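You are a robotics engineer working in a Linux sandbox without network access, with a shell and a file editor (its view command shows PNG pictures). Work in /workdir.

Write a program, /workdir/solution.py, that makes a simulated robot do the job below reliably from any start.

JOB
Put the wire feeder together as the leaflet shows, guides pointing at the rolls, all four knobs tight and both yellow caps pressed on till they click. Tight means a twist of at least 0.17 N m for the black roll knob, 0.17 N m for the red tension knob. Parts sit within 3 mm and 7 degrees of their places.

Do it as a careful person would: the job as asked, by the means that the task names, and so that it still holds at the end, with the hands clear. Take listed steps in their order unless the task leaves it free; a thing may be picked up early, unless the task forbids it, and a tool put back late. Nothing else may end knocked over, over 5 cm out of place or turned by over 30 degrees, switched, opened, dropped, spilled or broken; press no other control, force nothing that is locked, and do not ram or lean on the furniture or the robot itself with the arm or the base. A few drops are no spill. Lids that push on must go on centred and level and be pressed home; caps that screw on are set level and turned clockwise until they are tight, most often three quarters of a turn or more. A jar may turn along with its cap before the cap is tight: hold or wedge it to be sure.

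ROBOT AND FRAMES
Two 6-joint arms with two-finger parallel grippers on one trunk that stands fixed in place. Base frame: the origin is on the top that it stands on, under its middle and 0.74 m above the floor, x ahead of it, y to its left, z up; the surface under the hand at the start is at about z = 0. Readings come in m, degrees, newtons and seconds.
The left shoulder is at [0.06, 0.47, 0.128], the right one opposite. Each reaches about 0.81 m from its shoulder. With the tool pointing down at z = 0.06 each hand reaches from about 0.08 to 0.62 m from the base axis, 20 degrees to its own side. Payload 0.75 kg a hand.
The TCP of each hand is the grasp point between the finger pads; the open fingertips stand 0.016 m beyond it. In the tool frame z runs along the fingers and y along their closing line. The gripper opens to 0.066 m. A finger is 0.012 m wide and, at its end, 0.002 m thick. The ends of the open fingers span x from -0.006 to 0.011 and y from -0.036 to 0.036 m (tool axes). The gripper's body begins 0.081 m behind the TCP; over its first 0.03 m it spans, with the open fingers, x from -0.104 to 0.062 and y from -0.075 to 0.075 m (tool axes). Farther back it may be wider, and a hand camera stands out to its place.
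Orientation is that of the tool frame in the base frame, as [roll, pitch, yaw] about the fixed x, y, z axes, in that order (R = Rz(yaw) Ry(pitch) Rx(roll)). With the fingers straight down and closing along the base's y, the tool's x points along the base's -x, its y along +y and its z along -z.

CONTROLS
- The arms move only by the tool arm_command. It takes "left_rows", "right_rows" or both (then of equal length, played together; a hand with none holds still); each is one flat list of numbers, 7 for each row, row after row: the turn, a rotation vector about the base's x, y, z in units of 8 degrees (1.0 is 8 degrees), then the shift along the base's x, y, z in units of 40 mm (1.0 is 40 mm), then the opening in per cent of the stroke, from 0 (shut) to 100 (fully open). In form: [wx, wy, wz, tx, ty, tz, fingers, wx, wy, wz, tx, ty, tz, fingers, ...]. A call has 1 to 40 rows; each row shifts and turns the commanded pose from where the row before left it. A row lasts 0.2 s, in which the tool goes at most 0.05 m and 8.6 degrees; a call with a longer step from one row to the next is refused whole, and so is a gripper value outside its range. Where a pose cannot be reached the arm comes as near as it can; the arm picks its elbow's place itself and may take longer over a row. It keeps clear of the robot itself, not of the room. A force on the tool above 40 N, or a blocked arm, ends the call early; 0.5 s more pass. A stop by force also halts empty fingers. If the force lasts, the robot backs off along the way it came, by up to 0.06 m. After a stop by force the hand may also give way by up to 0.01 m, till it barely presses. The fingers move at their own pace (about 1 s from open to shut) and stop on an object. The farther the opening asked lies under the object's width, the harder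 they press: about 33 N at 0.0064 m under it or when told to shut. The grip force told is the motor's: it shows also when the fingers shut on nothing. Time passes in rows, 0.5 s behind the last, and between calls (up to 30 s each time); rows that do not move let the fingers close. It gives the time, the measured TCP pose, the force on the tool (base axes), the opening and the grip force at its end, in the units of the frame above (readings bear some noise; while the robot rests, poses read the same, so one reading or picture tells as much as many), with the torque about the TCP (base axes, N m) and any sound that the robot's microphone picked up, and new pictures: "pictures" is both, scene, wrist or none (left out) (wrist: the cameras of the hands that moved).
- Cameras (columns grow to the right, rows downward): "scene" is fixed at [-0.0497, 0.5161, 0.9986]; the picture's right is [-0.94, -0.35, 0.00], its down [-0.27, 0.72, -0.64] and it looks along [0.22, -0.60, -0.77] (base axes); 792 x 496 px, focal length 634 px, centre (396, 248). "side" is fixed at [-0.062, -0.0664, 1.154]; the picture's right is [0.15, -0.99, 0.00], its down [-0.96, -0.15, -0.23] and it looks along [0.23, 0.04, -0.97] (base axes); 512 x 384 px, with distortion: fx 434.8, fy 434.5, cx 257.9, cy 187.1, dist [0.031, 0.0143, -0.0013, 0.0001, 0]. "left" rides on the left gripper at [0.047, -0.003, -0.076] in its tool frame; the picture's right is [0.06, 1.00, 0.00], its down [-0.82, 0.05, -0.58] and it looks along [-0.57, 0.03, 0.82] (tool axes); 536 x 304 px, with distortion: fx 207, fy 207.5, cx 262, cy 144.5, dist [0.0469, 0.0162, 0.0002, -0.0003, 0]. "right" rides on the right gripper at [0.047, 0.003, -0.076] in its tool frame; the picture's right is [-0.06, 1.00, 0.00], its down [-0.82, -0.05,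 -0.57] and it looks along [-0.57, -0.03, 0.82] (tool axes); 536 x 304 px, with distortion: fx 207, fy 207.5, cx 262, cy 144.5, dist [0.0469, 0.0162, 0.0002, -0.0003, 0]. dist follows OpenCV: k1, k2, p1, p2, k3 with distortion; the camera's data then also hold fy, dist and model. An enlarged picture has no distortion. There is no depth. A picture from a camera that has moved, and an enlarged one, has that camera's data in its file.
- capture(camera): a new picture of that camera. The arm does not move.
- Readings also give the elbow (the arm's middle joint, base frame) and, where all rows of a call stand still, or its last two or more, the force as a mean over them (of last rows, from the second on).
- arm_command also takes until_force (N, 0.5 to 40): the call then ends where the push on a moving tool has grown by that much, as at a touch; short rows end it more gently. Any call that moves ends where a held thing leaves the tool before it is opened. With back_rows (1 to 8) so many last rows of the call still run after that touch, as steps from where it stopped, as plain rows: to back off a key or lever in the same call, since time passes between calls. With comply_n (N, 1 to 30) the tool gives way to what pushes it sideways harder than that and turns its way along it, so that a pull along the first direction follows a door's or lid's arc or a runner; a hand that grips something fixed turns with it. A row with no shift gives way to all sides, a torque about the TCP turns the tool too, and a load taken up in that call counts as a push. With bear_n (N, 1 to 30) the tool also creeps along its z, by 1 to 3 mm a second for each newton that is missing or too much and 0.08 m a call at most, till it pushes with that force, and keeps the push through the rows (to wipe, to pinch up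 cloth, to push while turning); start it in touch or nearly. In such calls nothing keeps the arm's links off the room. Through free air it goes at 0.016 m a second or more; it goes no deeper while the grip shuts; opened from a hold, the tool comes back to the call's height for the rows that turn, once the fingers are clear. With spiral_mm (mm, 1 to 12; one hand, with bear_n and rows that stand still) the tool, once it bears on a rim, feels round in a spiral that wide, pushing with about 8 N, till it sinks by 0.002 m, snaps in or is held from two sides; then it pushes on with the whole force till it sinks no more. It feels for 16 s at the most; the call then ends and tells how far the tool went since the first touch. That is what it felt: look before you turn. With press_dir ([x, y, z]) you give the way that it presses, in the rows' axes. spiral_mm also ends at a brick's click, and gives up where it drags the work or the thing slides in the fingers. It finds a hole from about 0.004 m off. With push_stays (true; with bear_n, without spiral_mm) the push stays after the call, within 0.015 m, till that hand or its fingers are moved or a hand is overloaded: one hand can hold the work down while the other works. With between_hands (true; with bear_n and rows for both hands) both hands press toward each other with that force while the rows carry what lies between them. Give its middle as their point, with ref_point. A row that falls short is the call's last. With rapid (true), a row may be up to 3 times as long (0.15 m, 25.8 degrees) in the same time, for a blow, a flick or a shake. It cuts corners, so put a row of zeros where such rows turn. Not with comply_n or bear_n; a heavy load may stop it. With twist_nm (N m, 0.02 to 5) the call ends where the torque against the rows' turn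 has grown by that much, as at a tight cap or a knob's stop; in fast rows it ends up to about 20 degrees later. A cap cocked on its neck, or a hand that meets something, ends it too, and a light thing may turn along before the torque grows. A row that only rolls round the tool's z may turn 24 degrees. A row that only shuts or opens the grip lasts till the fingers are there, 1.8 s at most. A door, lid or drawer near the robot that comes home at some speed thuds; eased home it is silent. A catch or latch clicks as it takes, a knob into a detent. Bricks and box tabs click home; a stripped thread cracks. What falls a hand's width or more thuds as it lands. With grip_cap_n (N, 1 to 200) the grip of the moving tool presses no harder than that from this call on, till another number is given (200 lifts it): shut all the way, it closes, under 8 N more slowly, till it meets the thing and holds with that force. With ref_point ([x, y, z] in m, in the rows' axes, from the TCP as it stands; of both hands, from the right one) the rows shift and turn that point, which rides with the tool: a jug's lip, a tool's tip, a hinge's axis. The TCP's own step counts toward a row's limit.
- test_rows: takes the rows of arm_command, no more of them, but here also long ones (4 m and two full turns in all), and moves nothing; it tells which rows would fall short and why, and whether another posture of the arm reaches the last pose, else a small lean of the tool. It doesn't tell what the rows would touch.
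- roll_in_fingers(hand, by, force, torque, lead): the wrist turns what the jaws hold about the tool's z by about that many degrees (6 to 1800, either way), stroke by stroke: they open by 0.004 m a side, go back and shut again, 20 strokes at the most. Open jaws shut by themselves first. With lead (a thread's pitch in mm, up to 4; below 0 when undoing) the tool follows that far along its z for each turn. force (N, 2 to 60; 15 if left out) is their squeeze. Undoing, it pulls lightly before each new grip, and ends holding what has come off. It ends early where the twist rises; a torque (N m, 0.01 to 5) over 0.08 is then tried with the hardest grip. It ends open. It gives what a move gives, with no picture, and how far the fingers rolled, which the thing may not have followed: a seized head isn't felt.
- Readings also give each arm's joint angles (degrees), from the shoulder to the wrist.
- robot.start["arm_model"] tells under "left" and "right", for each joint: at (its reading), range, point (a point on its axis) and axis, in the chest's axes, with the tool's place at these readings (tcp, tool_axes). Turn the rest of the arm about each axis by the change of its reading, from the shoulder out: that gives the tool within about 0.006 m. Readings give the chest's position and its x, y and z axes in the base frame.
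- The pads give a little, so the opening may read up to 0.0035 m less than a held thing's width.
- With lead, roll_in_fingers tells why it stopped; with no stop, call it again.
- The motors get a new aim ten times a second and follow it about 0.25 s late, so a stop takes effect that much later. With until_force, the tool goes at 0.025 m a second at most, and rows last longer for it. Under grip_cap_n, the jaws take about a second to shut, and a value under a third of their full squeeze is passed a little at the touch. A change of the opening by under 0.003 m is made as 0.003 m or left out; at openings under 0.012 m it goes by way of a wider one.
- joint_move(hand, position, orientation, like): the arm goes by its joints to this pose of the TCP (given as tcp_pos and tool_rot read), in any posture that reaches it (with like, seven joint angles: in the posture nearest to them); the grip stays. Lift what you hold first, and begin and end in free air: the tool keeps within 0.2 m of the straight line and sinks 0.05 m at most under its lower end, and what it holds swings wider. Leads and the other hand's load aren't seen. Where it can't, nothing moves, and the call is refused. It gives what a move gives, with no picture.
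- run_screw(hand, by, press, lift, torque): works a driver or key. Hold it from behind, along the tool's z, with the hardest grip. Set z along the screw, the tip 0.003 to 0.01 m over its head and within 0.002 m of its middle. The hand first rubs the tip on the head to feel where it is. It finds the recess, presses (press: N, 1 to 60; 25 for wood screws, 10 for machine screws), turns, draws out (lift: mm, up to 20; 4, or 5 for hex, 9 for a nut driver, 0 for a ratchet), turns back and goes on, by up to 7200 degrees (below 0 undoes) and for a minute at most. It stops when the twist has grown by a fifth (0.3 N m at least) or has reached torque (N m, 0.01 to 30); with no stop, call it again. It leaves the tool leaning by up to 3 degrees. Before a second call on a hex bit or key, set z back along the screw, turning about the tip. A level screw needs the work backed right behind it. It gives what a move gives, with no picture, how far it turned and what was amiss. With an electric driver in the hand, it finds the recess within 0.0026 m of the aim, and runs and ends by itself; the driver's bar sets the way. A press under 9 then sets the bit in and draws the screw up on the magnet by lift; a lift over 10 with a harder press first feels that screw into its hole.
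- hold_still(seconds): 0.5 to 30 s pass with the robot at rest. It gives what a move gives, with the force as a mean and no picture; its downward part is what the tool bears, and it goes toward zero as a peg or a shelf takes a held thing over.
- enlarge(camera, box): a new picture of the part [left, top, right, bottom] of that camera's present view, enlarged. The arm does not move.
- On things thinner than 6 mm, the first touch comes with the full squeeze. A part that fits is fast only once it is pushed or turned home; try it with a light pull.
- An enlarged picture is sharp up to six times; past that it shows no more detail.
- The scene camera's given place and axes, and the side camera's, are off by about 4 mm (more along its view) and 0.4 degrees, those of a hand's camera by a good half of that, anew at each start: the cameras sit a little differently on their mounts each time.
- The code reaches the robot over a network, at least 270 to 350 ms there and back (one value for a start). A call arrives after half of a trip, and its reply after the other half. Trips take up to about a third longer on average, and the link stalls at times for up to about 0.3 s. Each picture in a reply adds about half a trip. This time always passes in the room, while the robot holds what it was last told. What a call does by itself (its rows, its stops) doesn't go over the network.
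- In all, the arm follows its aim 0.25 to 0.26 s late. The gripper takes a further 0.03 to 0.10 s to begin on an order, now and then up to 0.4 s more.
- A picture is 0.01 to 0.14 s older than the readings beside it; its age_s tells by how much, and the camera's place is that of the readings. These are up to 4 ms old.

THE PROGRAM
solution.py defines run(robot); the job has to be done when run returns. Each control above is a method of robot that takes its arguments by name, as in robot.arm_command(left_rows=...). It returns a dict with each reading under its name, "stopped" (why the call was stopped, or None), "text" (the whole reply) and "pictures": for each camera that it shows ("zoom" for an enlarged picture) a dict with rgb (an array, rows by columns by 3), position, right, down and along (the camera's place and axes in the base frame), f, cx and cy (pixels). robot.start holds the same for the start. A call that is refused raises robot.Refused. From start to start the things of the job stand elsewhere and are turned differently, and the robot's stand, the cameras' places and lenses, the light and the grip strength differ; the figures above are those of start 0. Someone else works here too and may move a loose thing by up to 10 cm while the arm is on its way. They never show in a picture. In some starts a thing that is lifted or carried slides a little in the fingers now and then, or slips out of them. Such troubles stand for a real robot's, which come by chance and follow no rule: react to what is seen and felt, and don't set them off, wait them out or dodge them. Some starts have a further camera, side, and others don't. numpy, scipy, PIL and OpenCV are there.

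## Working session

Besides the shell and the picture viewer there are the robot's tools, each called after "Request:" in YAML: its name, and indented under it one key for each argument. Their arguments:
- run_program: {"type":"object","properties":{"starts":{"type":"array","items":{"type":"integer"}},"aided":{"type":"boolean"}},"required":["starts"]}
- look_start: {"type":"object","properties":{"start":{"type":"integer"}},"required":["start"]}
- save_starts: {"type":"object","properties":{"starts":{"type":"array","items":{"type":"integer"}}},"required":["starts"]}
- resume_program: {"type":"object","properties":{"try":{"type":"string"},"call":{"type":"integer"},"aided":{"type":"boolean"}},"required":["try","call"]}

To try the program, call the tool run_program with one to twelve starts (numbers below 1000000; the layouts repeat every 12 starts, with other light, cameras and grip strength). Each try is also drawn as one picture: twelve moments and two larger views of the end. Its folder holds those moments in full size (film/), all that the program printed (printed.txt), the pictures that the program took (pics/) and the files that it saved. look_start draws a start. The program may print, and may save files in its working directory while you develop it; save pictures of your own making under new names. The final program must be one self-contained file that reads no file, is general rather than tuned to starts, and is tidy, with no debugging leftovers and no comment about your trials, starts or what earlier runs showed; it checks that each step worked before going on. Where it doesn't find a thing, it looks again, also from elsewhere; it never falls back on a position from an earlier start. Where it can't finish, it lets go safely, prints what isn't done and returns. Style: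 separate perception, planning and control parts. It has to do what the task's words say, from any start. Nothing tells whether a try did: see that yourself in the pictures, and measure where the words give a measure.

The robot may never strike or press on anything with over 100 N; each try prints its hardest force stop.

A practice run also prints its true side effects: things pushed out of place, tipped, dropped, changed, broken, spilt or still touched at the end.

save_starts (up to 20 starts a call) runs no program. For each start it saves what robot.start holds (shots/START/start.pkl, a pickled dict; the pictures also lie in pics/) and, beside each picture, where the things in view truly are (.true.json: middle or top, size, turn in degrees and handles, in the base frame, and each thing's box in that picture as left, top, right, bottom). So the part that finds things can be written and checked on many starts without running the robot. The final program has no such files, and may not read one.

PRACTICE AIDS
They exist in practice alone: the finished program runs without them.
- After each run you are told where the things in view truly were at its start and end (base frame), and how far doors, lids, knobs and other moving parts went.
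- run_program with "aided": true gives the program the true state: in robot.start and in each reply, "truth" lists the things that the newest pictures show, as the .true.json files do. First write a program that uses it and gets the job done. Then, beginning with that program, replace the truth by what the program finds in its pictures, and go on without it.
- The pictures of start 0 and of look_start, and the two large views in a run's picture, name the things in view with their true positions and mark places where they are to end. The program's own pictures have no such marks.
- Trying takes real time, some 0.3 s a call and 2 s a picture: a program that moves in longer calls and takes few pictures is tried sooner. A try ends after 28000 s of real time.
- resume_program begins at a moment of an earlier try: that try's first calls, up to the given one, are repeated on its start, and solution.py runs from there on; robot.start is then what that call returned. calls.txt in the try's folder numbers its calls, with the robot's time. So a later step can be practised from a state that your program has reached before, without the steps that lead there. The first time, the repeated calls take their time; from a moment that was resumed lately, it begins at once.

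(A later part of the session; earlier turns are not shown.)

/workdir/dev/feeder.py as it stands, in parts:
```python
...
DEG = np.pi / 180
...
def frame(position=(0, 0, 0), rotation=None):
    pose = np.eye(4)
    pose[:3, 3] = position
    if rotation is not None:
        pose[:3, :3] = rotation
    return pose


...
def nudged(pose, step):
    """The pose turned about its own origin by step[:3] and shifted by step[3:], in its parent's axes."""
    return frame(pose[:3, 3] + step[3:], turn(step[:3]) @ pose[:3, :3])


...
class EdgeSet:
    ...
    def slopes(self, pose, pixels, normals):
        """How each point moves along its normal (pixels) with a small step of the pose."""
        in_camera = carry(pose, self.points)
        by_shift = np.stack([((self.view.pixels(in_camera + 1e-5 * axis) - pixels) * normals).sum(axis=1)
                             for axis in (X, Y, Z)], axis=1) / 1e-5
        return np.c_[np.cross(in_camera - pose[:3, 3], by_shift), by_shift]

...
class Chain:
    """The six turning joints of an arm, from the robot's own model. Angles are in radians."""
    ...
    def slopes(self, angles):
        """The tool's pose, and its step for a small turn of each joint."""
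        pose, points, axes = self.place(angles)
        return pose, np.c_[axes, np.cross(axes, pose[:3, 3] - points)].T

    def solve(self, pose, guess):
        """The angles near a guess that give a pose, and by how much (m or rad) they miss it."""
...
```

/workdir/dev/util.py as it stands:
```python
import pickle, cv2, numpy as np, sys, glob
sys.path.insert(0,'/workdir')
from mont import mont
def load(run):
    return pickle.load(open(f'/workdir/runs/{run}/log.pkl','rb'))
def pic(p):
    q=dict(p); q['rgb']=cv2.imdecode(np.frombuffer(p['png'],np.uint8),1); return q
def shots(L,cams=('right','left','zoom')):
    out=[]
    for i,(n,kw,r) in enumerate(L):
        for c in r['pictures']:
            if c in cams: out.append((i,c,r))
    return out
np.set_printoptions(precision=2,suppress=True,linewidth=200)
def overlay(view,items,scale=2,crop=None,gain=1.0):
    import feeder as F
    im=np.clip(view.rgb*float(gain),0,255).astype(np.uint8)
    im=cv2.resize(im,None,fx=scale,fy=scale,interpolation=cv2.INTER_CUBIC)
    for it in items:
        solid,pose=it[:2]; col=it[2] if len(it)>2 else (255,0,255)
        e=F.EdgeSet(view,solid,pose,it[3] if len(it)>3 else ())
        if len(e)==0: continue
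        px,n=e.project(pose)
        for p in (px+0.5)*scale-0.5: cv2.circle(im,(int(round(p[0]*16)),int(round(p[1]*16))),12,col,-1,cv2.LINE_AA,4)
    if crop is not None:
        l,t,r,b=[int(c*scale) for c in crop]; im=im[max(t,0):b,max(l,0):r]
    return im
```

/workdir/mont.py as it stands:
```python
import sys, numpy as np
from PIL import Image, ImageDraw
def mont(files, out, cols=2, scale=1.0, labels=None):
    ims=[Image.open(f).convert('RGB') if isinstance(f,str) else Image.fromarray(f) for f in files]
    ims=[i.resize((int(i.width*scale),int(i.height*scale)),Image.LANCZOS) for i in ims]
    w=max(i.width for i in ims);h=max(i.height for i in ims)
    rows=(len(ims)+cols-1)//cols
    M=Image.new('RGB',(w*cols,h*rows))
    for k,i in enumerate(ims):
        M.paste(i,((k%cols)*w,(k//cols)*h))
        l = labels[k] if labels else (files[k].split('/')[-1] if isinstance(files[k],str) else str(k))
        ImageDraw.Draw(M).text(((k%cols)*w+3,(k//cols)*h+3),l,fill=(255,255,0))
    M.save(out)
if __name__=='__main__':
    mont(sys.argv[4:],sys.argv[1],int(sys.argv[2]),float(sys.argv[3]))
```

View /workdir/tmp/a.png

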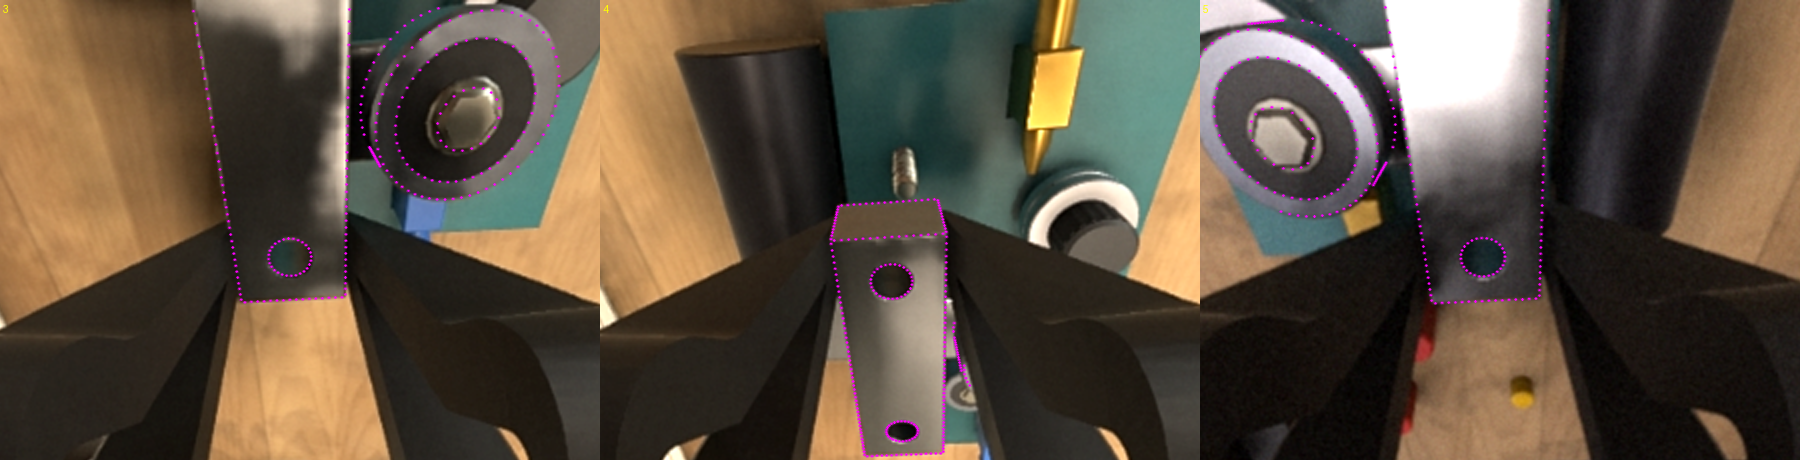

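```bash
cd /workdir/dev; cat > lag.py <<'E'
from util import *
from feeder import *
def series(run):
    L=load(run); ch=Chain(L[0][2]); out=[]
    def meas(r):
        P=frame(r['right_tcp_pos'],Rotation.from_euler('xyz',np.array(r['right_tool_rot'])*DEG).as_matrix()); return P,ch.solve(P,np.array(r['right_joint angles'])[Chain.USED]*DEG)[0]
    C,q0=meas(L[0][2]); ok=True
    for i,(n,kw,r) in enumerate(L):
        if n!='arm_command' or 'refused' in r: continue
        rows=np.reshape(kw['right_rows'],(-1,7))
        for w in rows: C=nudged(C,np.r_[w[:3]*8*DEG,w[3:6]*.04])
        P,q=meas(r)
        if 'bear_n' in kw: ok=False
        if r['stopped']: C=P; ok=True
        qc=ch.solve(C,q)[0]; tau=-ch.slopes(q)[1].T@np.r_[r['right_ft_torque'],r['right_ft_force']]
        out.append(dict(i=i,ok=ok,lag=(qc-q)/DEG,tau=tau,dq=(q-q0)/DEG,kw=[k for k in kw if k not in('right_rows','press_dir')],g=rows[-1,6],stop=bool(r['stopped']),q=q)); q0=q
    return out
if __name__=='__main__':
    np.set_printoptions(precision=2,floatmode='fixed',sign=' ')
    for e in series(sys.argv[1]):
        if int(sys.argv[2])<=e['i']<=int(sys.argv[3]): print(e['i'],'ok' if e['ok'] else '??','dq',np.round(e['dq'],1),'lag',e['lag'],'tau',e['tau'],round(e['g']),*e['kw'],'STOP'*e['stop'])
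E
python3 lag.py 011_start0 40 64;python3 lag.py 011_start0 96 106
```

```text
40 ok dq [-0.00  0.60  1.80  0.00 -5.10 -0.40] lag [-0.32 -0.35  0.83  0.67 -1.58 -0.49] tau [ 0.08  0.99  1.01  0.09  0.23  0.02] 0 
41 ok dq [ 0.00  1.00  0.80  0.20 -0.50  0.00] lag [-0.33 -0.29  0.80  0.39 -1.48 -0.27] tau [-0.50  0.57  0.52 -0.19  0.09 -0.01] 0 
42 ?? dq [ 0.00  0.20  0.10 -0.10 -0.20 -0.10] lag [-0.34 -0.48  0.68  0.45 -1.25 -0.20] tau [-0.28  0.20  0.19 -0.09 -0.02  0.00] 0 bear_n 
43 ok dq [ 0.10  0.50  1.60 -0.40 -2.40  0.80] lag [ 0.00  0.00  0.00  0.00  0.00  0.00] tau [-0.22  2.01  1.37 -0.04  0.01  0.01] 0 bear_n spiral_mm STOP
45 ok dq [-0.00 -0.00  0.10  0.10 -0.20 -0.10] lag [ 0.04  0.02 -0.06 -0.10  0.21  0.08] tau [ 0.23  0.28  0.78  0.07  0.35 -0.02] 36 
46 ok dq [ 0.00 -2.60 -5.60 -0.10 10.00 -0.00] lag [ 0.06 -1.19 -0.28 -0.14  0.10  0.14] tau [ 0.00 -1.61 -1.23  0.04 -0.06  0.01] 36 
47 ok dq [-0.00 -0.10 -0.10 -0.10  0.00  0.00] lag [ 0.07 -1.12 -0.14 -0.01  0.08  0.12] tau [ 0.42 -1.03 -0.11  0.14  0.43  0.01] 100 
49 ok dq [   1.60   14.90  -21.30    2.00    8.30 -130.50] lag [ 0.29 -1.27  3.34 -0.74 -3.42 -0.01] tau [ 0.29  0.58  0.56  0.09  0.10 -0.03] 36 
51 ok dq [ 0.50 -0.10  7.70 -1.50 -9.60  0.20] lag [ 0.38 -1.14  2.99 -0.97 -3.30  0.56] tau [ 0.17  0.71  0.64  0.06  0.14  0.00] 36 
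52 ok dq [-0.00  1.40  1.30 -0.00 -2.70  0.00] lag [ 0.46 -1.26  3.26 -1.13 -3.58  0.95] tau [ 0.00  1.13  0.76 -0.06  0.03 -0.02] 36 
53 ok dq [-0.00  0.00  0.20 -0.00 -0.20 -0.00] lag [ 0.48 -1.27  3.11 -1.13 -3.42  0.96] tau [-0.59  3.29  2.43 -0.19  0.37  0.02] 0 grip_cap_n 
54 ok dq [ 0.10 -1.70 -3.60  0.10  7.50 -0.00] lag [ 0.34 -3.04  2.32 -1.13 -3.03  0.82] tau [ 0.31 -1.33 -0.54  0.10  0.28 -0.01] 0 
55 ok dq [-10.30 -28.50  33.80   2.30  -8.30 -58.10] lag [-0.07 -1.71  2.54  0.37 -3.14 -0.67] tau [ 0.11 -0.02  1.24 -0.04  0.74 -0.06] 0 
57 ok dq [ 1.10  1.50  4.30 -2.00 -5.90  0.90] lag [ 0.14 -0.87  2.36 -0.07 -2.94 -0.09] tau [-0.25  0.51  0.83 -0.14  0.21  0.01] 0 
58 ok dq [ 0.30  1.50  1.20 -0.40 -1.90  0.50] lag [-0.00 -0.46  2.09 -0.01 -2.93 -0.01] tau [-0.11  0.30  0.53 -0.07  0.12  0.00] 0 
59 ?? dq [ 0.00  0.20  0.20 -0.10 -0.30  0.10] lag [-0.01 -0.71  1.91  0.05 -2.58 -0.06] tau [ 0.04  0.55  0.87  0.03  0.23  0.02] 0 bear_n 
60 ?? dq [ 0.30  2.20 -0.80 -0.60 -0.20  1.90] lag [-0.30 -2.88  2.70  0.67 -2.42 -1.97] tau [ 1.44  1.39 -2.39  0.75 -2.20  0.09] 0 bear_n spiral_mm 
62 ?? dq [ 0.00 -0.00  0.00 -0.20  0.00  0.00] lag [-0.32 -2.87  2.69  0.84 -2.46 -1.98] tau [ 0.27  0.16  0.13  0.10 -0.05  0.01] 36 
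63 ?? dq [ 0.90 -3.50 -5.30  0.70  9.40  0.40] lag [-1.21 -4.19  2.20  0.31 -1.22 -2.30] tau [-0.22 -0.70 -0.15 -0.06  0.33  0.03] 36 
64 ?? dq [-0.00 -0.00 -0.10  0.20  0.10 -0.10] lag [-1.19 -4.19  2.28  0.08 -1.33 -2.20] tau [-0.25 -0.62 -0.36 -0.10  0.08 -0.00] 100 
96 ok dq [ 0.00  0.90 -0.20  0.10  0.90 -0.40] lag [ 0.32 -1.10  0.81 -0.72 -1.34  0.51] tau [ 0.21 -0.69 -1.90  0.03 -0.93 -0.02] 0 
97 ?? dq [-0.00  0.10 -0.10  0.00 -0.20 -0.00] lag [ 0.35 -1.23  0.86 -0.72 -1.16  0.53] tau [ 0.00 -0.35 -0.79 -0.05 -0.48  0.03] 0 bear_n 
98 ?? dq [-0.20  1.00  1.50  0.10 -3.60  0.00] lag [ 0.51 -2.23 -0.62 -0.79  2.42  0.48] tau [ 0.02  3.37  3.75  0.09  0.95  0.05] 0 bear_n spiral_mm 
100 ?? dq [ 0.10 -0.00  0.00 -0.30 -0.00  0.20] lag [ 0.44 -2.21 -0.63 -0.51  2.43  0.24] tau [-0.02  0.38  0.26 -0.04  0.04  0.00] 76 
101 ?? dq [-0.10 -2.90 -4.00  0.10  9.30 -0.00] lag [ 0.51 -2.80 -3.05 -0.33  3.03 -0.25] tau [-0.17 -0.89 -0.22 -0.06  0.42 -0.02] 76 
102 ?? dq [-0.00  0.00 -0.20  0.00  0.10  0.10] lag [ 0.54 -2.81 -2.81 -0.36  2.89 -0.30] tau [-0.41 -0.87 -0.68 -0.19  0.04  0.00] 100 
104 ?? dq [  6.60  32.60 -51.30   4.80  -7.30  -9.90] lag [ 0.44  0.17 -4.31 -0.33  2.88 -0.26] tau [ 0.17  0.88  0.69  0.10  0.24 -0.00] 97 
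106 ?? dq [ 0.10  4.40 -1.50  0.20 -1.20 -0.40] lag [ 0.60 -0.62 -3.62 -0.79  2.72  0.08] tau [-0.20  0.66  0.55 -0.07  0.22 -0.01] 97 
```

```bash
cd /workdir/dev; cat > lag2.py <<'E'
from util import *
from feeder import *
def moves(run):
    L=load(run); ch=Chain(L[0][2]); out=[]; prev=None
    for i,(n,kw,r) in enumerate(L):
        if 'right_tcp_pos' not in r: continue
        P=frame(r['right_tcp_pos'],Rotation.from_euler('xyz',np.array(r['right_tool_rot'])*DEG).as_matrix()); q=ch.solve(P,np.array(r['right_joint angles'])[Chain.USED]*DEG)[0]
        tau=-ch.slopes(q)[1].T@np.r_[r['right_ft_torque'],r['right_ft_force']]
        if n=='arm_command' and len(kw)==1 and not r['stopped']:
            rows=np.reshape(kw['right_rows'],(-1,7)); C=prev[0]; qs=[prev[1]]
            for w in rows: C=nudged(C,np.r_[w[:3]*8*DEG,w[3:6]*.04]); qs.append(ch.solve(C,qs[-1])[0])
            if 1e-3<np.abs(qs[-1]-qs[0]).max()<.3: out.append(((qs[-1]-qs[0])/DEG,(q-qs[-1])/DEG,prev[2],tau,q,np.full(6,np.linalg.norm(P[:2,3]-ch.shoulder[:2]))))
        prev=(P,q,tau)
    return np.array(out)
if __name__=='__main__':
  for run in sys.argv[1:]:
    D=moves(run); print(run,len(D))
    for j in range(6):
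        cmd,miss,t0,t1,q,rad=D[:,:,j].T; k=(np.abs(cmd+miss)>.5)&(np.abs(t1)<2.5); s=np.sign(cmd+miss)
        A=np.c_[t0,s,np.ones(len(s)),s*(rad-.4)][k]; c=np.linalg.lstsq(A,miss[k],rcond=None)[0]
        c2=np.linalg.lstsq(A[:,1:],t1[k],rcond=None)[0]
        print(' J',j+1,k.sum(),'rms',round(np.sqrt((miss[k]**2).mean()),2),'->',round((miss[k]-A@c).std(),2),'tau0,sign,1,sign*r',c,'| tau1',c2,round((t1[k]-A[:,1:]@c2).std(),2))
E
python3 lag2.py 011_start0 011_start1 011_start2
```

```text
011_start0 160
 J 1 18 rms 0.46 -> 0.35 tau0,sign,1,sign*r [ 0.5  0.1  0.  -1. ] | tau1 [ 0.  -0.   0.6] 0.21
 J 2 85 rms 0.77 -> 0.47 tau0,sign,1,sign*r [ 0.3 -0.4  0.2 -0.4] | tau1 [ 0.7 -0.2  0.8] 0.47
 J 3 118 rms 0.71 -> 0.4 tau0,sign,1,sign*r [ 0.3 -0.3  0.1  1. ] | tau1 [ 0.8 -0.   1.1] 0.46
 J 4 25 rms 0.26 -> 0.26 tau0,sign,1,sign*r [ 0.1  0.   0.  -0.4] | tau1 [ 0.  -0.   0.1] 0.11
 J 5 127 rms 0.46 -> 0.38 tau0,sign,1,sign*r [-0.1 -0.3 -0.1 -0.1] | tau1 [0.  0.1 0.8] 0.5
 J 6 48 rms 0.77 -> 0.68 tau0,sign,1,sign*r [ 1.5 -0.2 -0.2 -2.4] | tau1 [0. 0. 0.] 0.1
011_start1 64
 J 1 8 rms 0.42 -> 0.32 tau0,sign,1,sign*r [ 0.1  0.1 -0.1 -1.6] | tau1 [-0.1 -0.1 -0.5] 0.09
 J 2 38 rms 0.84 -> 0.41 tau0,sign,1,sign*r [ 0.3 -0.7  0.3  0.7] | tau1 [ 0.8 -0.3  2.4] 0.3
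 J 3 50 rms 0.63 -> 0.32 tau0,sign,1,sign*r [ 0.3 -0.4  0.2  1.7] | tau1 [ 0.7 -0.2  1.1] 0.44
 J 4 15 rms 0.46 -> 0.28 tau0,sign,1,sign*r [-0.3  0.3 -0.2 -1.1] | tau1 [ 0. -0.  0.] 0.05
 J 5 58 rms 0.37 -> 0.34 tau0,sign,1,sign*r [-0.1 -0.1 -0.1  0.4] | tau1 [-0.   0.  -0.9] 0.4
 J 6 18 rms 0.43 -> 0.41 tau0,sign,1,sign*r [ 3.6  0.1 -0.  -0.1] | tau1 [-0. -0.  0.] 0.02
011_start2 152
 J 1 19 rms 0.73 -> 0.64 tau0,sign,1,sign*r [ 0.4  0.2 -0.2 -0.4] | tau1 [0.1 0.  0.5] 0.17
 J 2 74 rms 0.89 -> 0.43 tau0,sign,1,sign*r [ 0.3 -0.5  0.2  0.2] | tau1 [ 0.8 -0.4  1.5] 0.52
 J 3 110 rms 0.64 -> 0.39 tau0,sign,1,sign*r [ 0.3 -0.3  0.1  1.7] | tau1 [ 0.8 -0.2  0.3] 0.46
 J 4 33 rms 0.44 -> 0.4 tau0,sign,1,sign*r [-0.4  0.1 -0.1  0.4] | tau1 [ 0.   0.  -0.2] 0.1
 J 5 113 rms 0.36 -> 0.33 tau0,sign,1,sign*r [ 0.  -0.1 -0.1  0.8] | tau1 [-0.1  0.1 -0.5] 0.45
 J 6 68 rms 0.51 -> 0.49 tau0,sign,1,sign*r [ 0.2 -0.  -0.1  0.8] | tau1 [ 0.   0.  -0.2] 0.1
```

```bash
cd /workdir/dev; cat > lag3.py <<'E'
from util import *
from feeder import *
np.set_printoptions(precision=2)
def moves(run):
    L=load(run); ch=Chain(L[0][2]); out=[]; prev=None; way=np.zeros(6); g=100
    for i,(n,kw,r) in enumerate(L):
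        if 'right_tcp_pos' not in r: continue
        P=frame(r['right_tcp_pos'],Rotation.from_euler('xyz',np.array(r['right_tool_rot'])*DEG).as_matrix()); q=ch.solve(P,np.array(r['right_joint angles'])[Chain.USED]*DEG)[0]
        if n=='arm_command':
            rows=np.reshape(kw['right_rows'],(-1,7)); C=prev[0]; qs=[prev[1]]; w0=way.copy()
            for w in rows:
                C=nudged(C,np.r_[w[:3]*8*DEG,w[3:6]*.04]); qs.append(ch.solve(C,qs[-1])[0]); way=np.clip(way+(qs[-1]-qs[-2])/(.6*DEG),-1,1)
            if len(kw)==1 and not r['stopped'] and 1e-3<np.abs(qs[-1]-qs[0]).max()<.3: out.append(((qs[-1]-qs[0])/DEG,(q-qs[-1])/DEG,w0,way.copy(),q,np.full(6,np.linalg.norm(P[:2,3]-ch.shoulder[:2]))))
            if g==0 and rows[-1,6]>0: way[:]=0
            g=rows[-1,6]
        prev=(P,q)
    return np.array(out)
if __name__=='__main__':
  for run in sys.argv[1:]:
    D=moves(run); print(run,len(D))
    for j in range(6):
        cmd,miss,w0,w1,q,rad=D[:,:,j].T; d=w1-w0
        A=np.c_[d,d*(rad-.4),cmd]; c=np.linalg.lstsq(A,miss,rcond=None)[0]
        print(' J',j+1,'rms',round(np.sqrt((miss**2).mean()),2),'->',round((miss-A@c).std(),2),'d,d*r,cmd',c)
E
python3 lag3.py 011_start0 011_start1 011_start2
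```

```text
011_start0 160
 J 1 rms 0.41 -> 0.4 d,d*r,cmd [-0.13 -0.12 -0.07]
 J 2 rms 0.82 -> 0.36 d,d*r,cmd [-0.58 -1.96 -0.05]
 J 3 rms 0.68 -> 0.33 d,d*r,cmd [-0.47  0.49  0.02]
 J 4 rms 0.22 -> 0.19 d,d*r,cmd [-0.22 -0.48  0.02]
 J 5 rms 0.44 -> 0.31 d,d*r,cmd [-0.26  0.3   0.01]
 J 6 rms 0.46 -> 0.37 d,d*r,cmd [-0.3  -0.73 -0.03]
011_start1 64
 J 1 rms 0.18 -> 0.17 d,d*r,cmd [-0.22 -2.89 -0.01]
 J 2 rms 0.92 -> 0.33 d,d*r,cmd [-0.46 -1.28 -0.15]
 J 3 rms 0.64 -> 0.4 d,d*r,cmd [-0.5   1.05  0.03]
 J 4 rms 0.26 -> 0.24 d,d*r,cmd [-0.1  -1.05  0.09]
 J 5 rms 0.36 -> 0.31 d,d*r,cmd [-0.19 -0.12  0.02]
 J 6 rms 0.29 -> 0.26 d,d*r,cmd [-0.14 -0.23 -0.01]
011_start2 152
 J 1 rms 0.28 -> 0.26 d,d*r,cmd [-0.09 -0.93 -0.09]
 J 2 rms 0.86 -> 0.27 d,d*r,cmd [-0.62 -1.04 -0.08]
 J 3 rms 0.58 -> 0.32 d,d*r,cmd [-0.43  0.89  0.01]
 J 4 rms 0.25 -> 0.24 d,d*r,cmd [-0.11  0.01 -0.01]
 J 5 rms 0.33 -> 0.28 d,d*r,cmd [-0.17  0.38  0.01]
 J 6 rms 0.39 -> 0.34 d,d*r,cmd [-0.23  0.71 -0.02]
```

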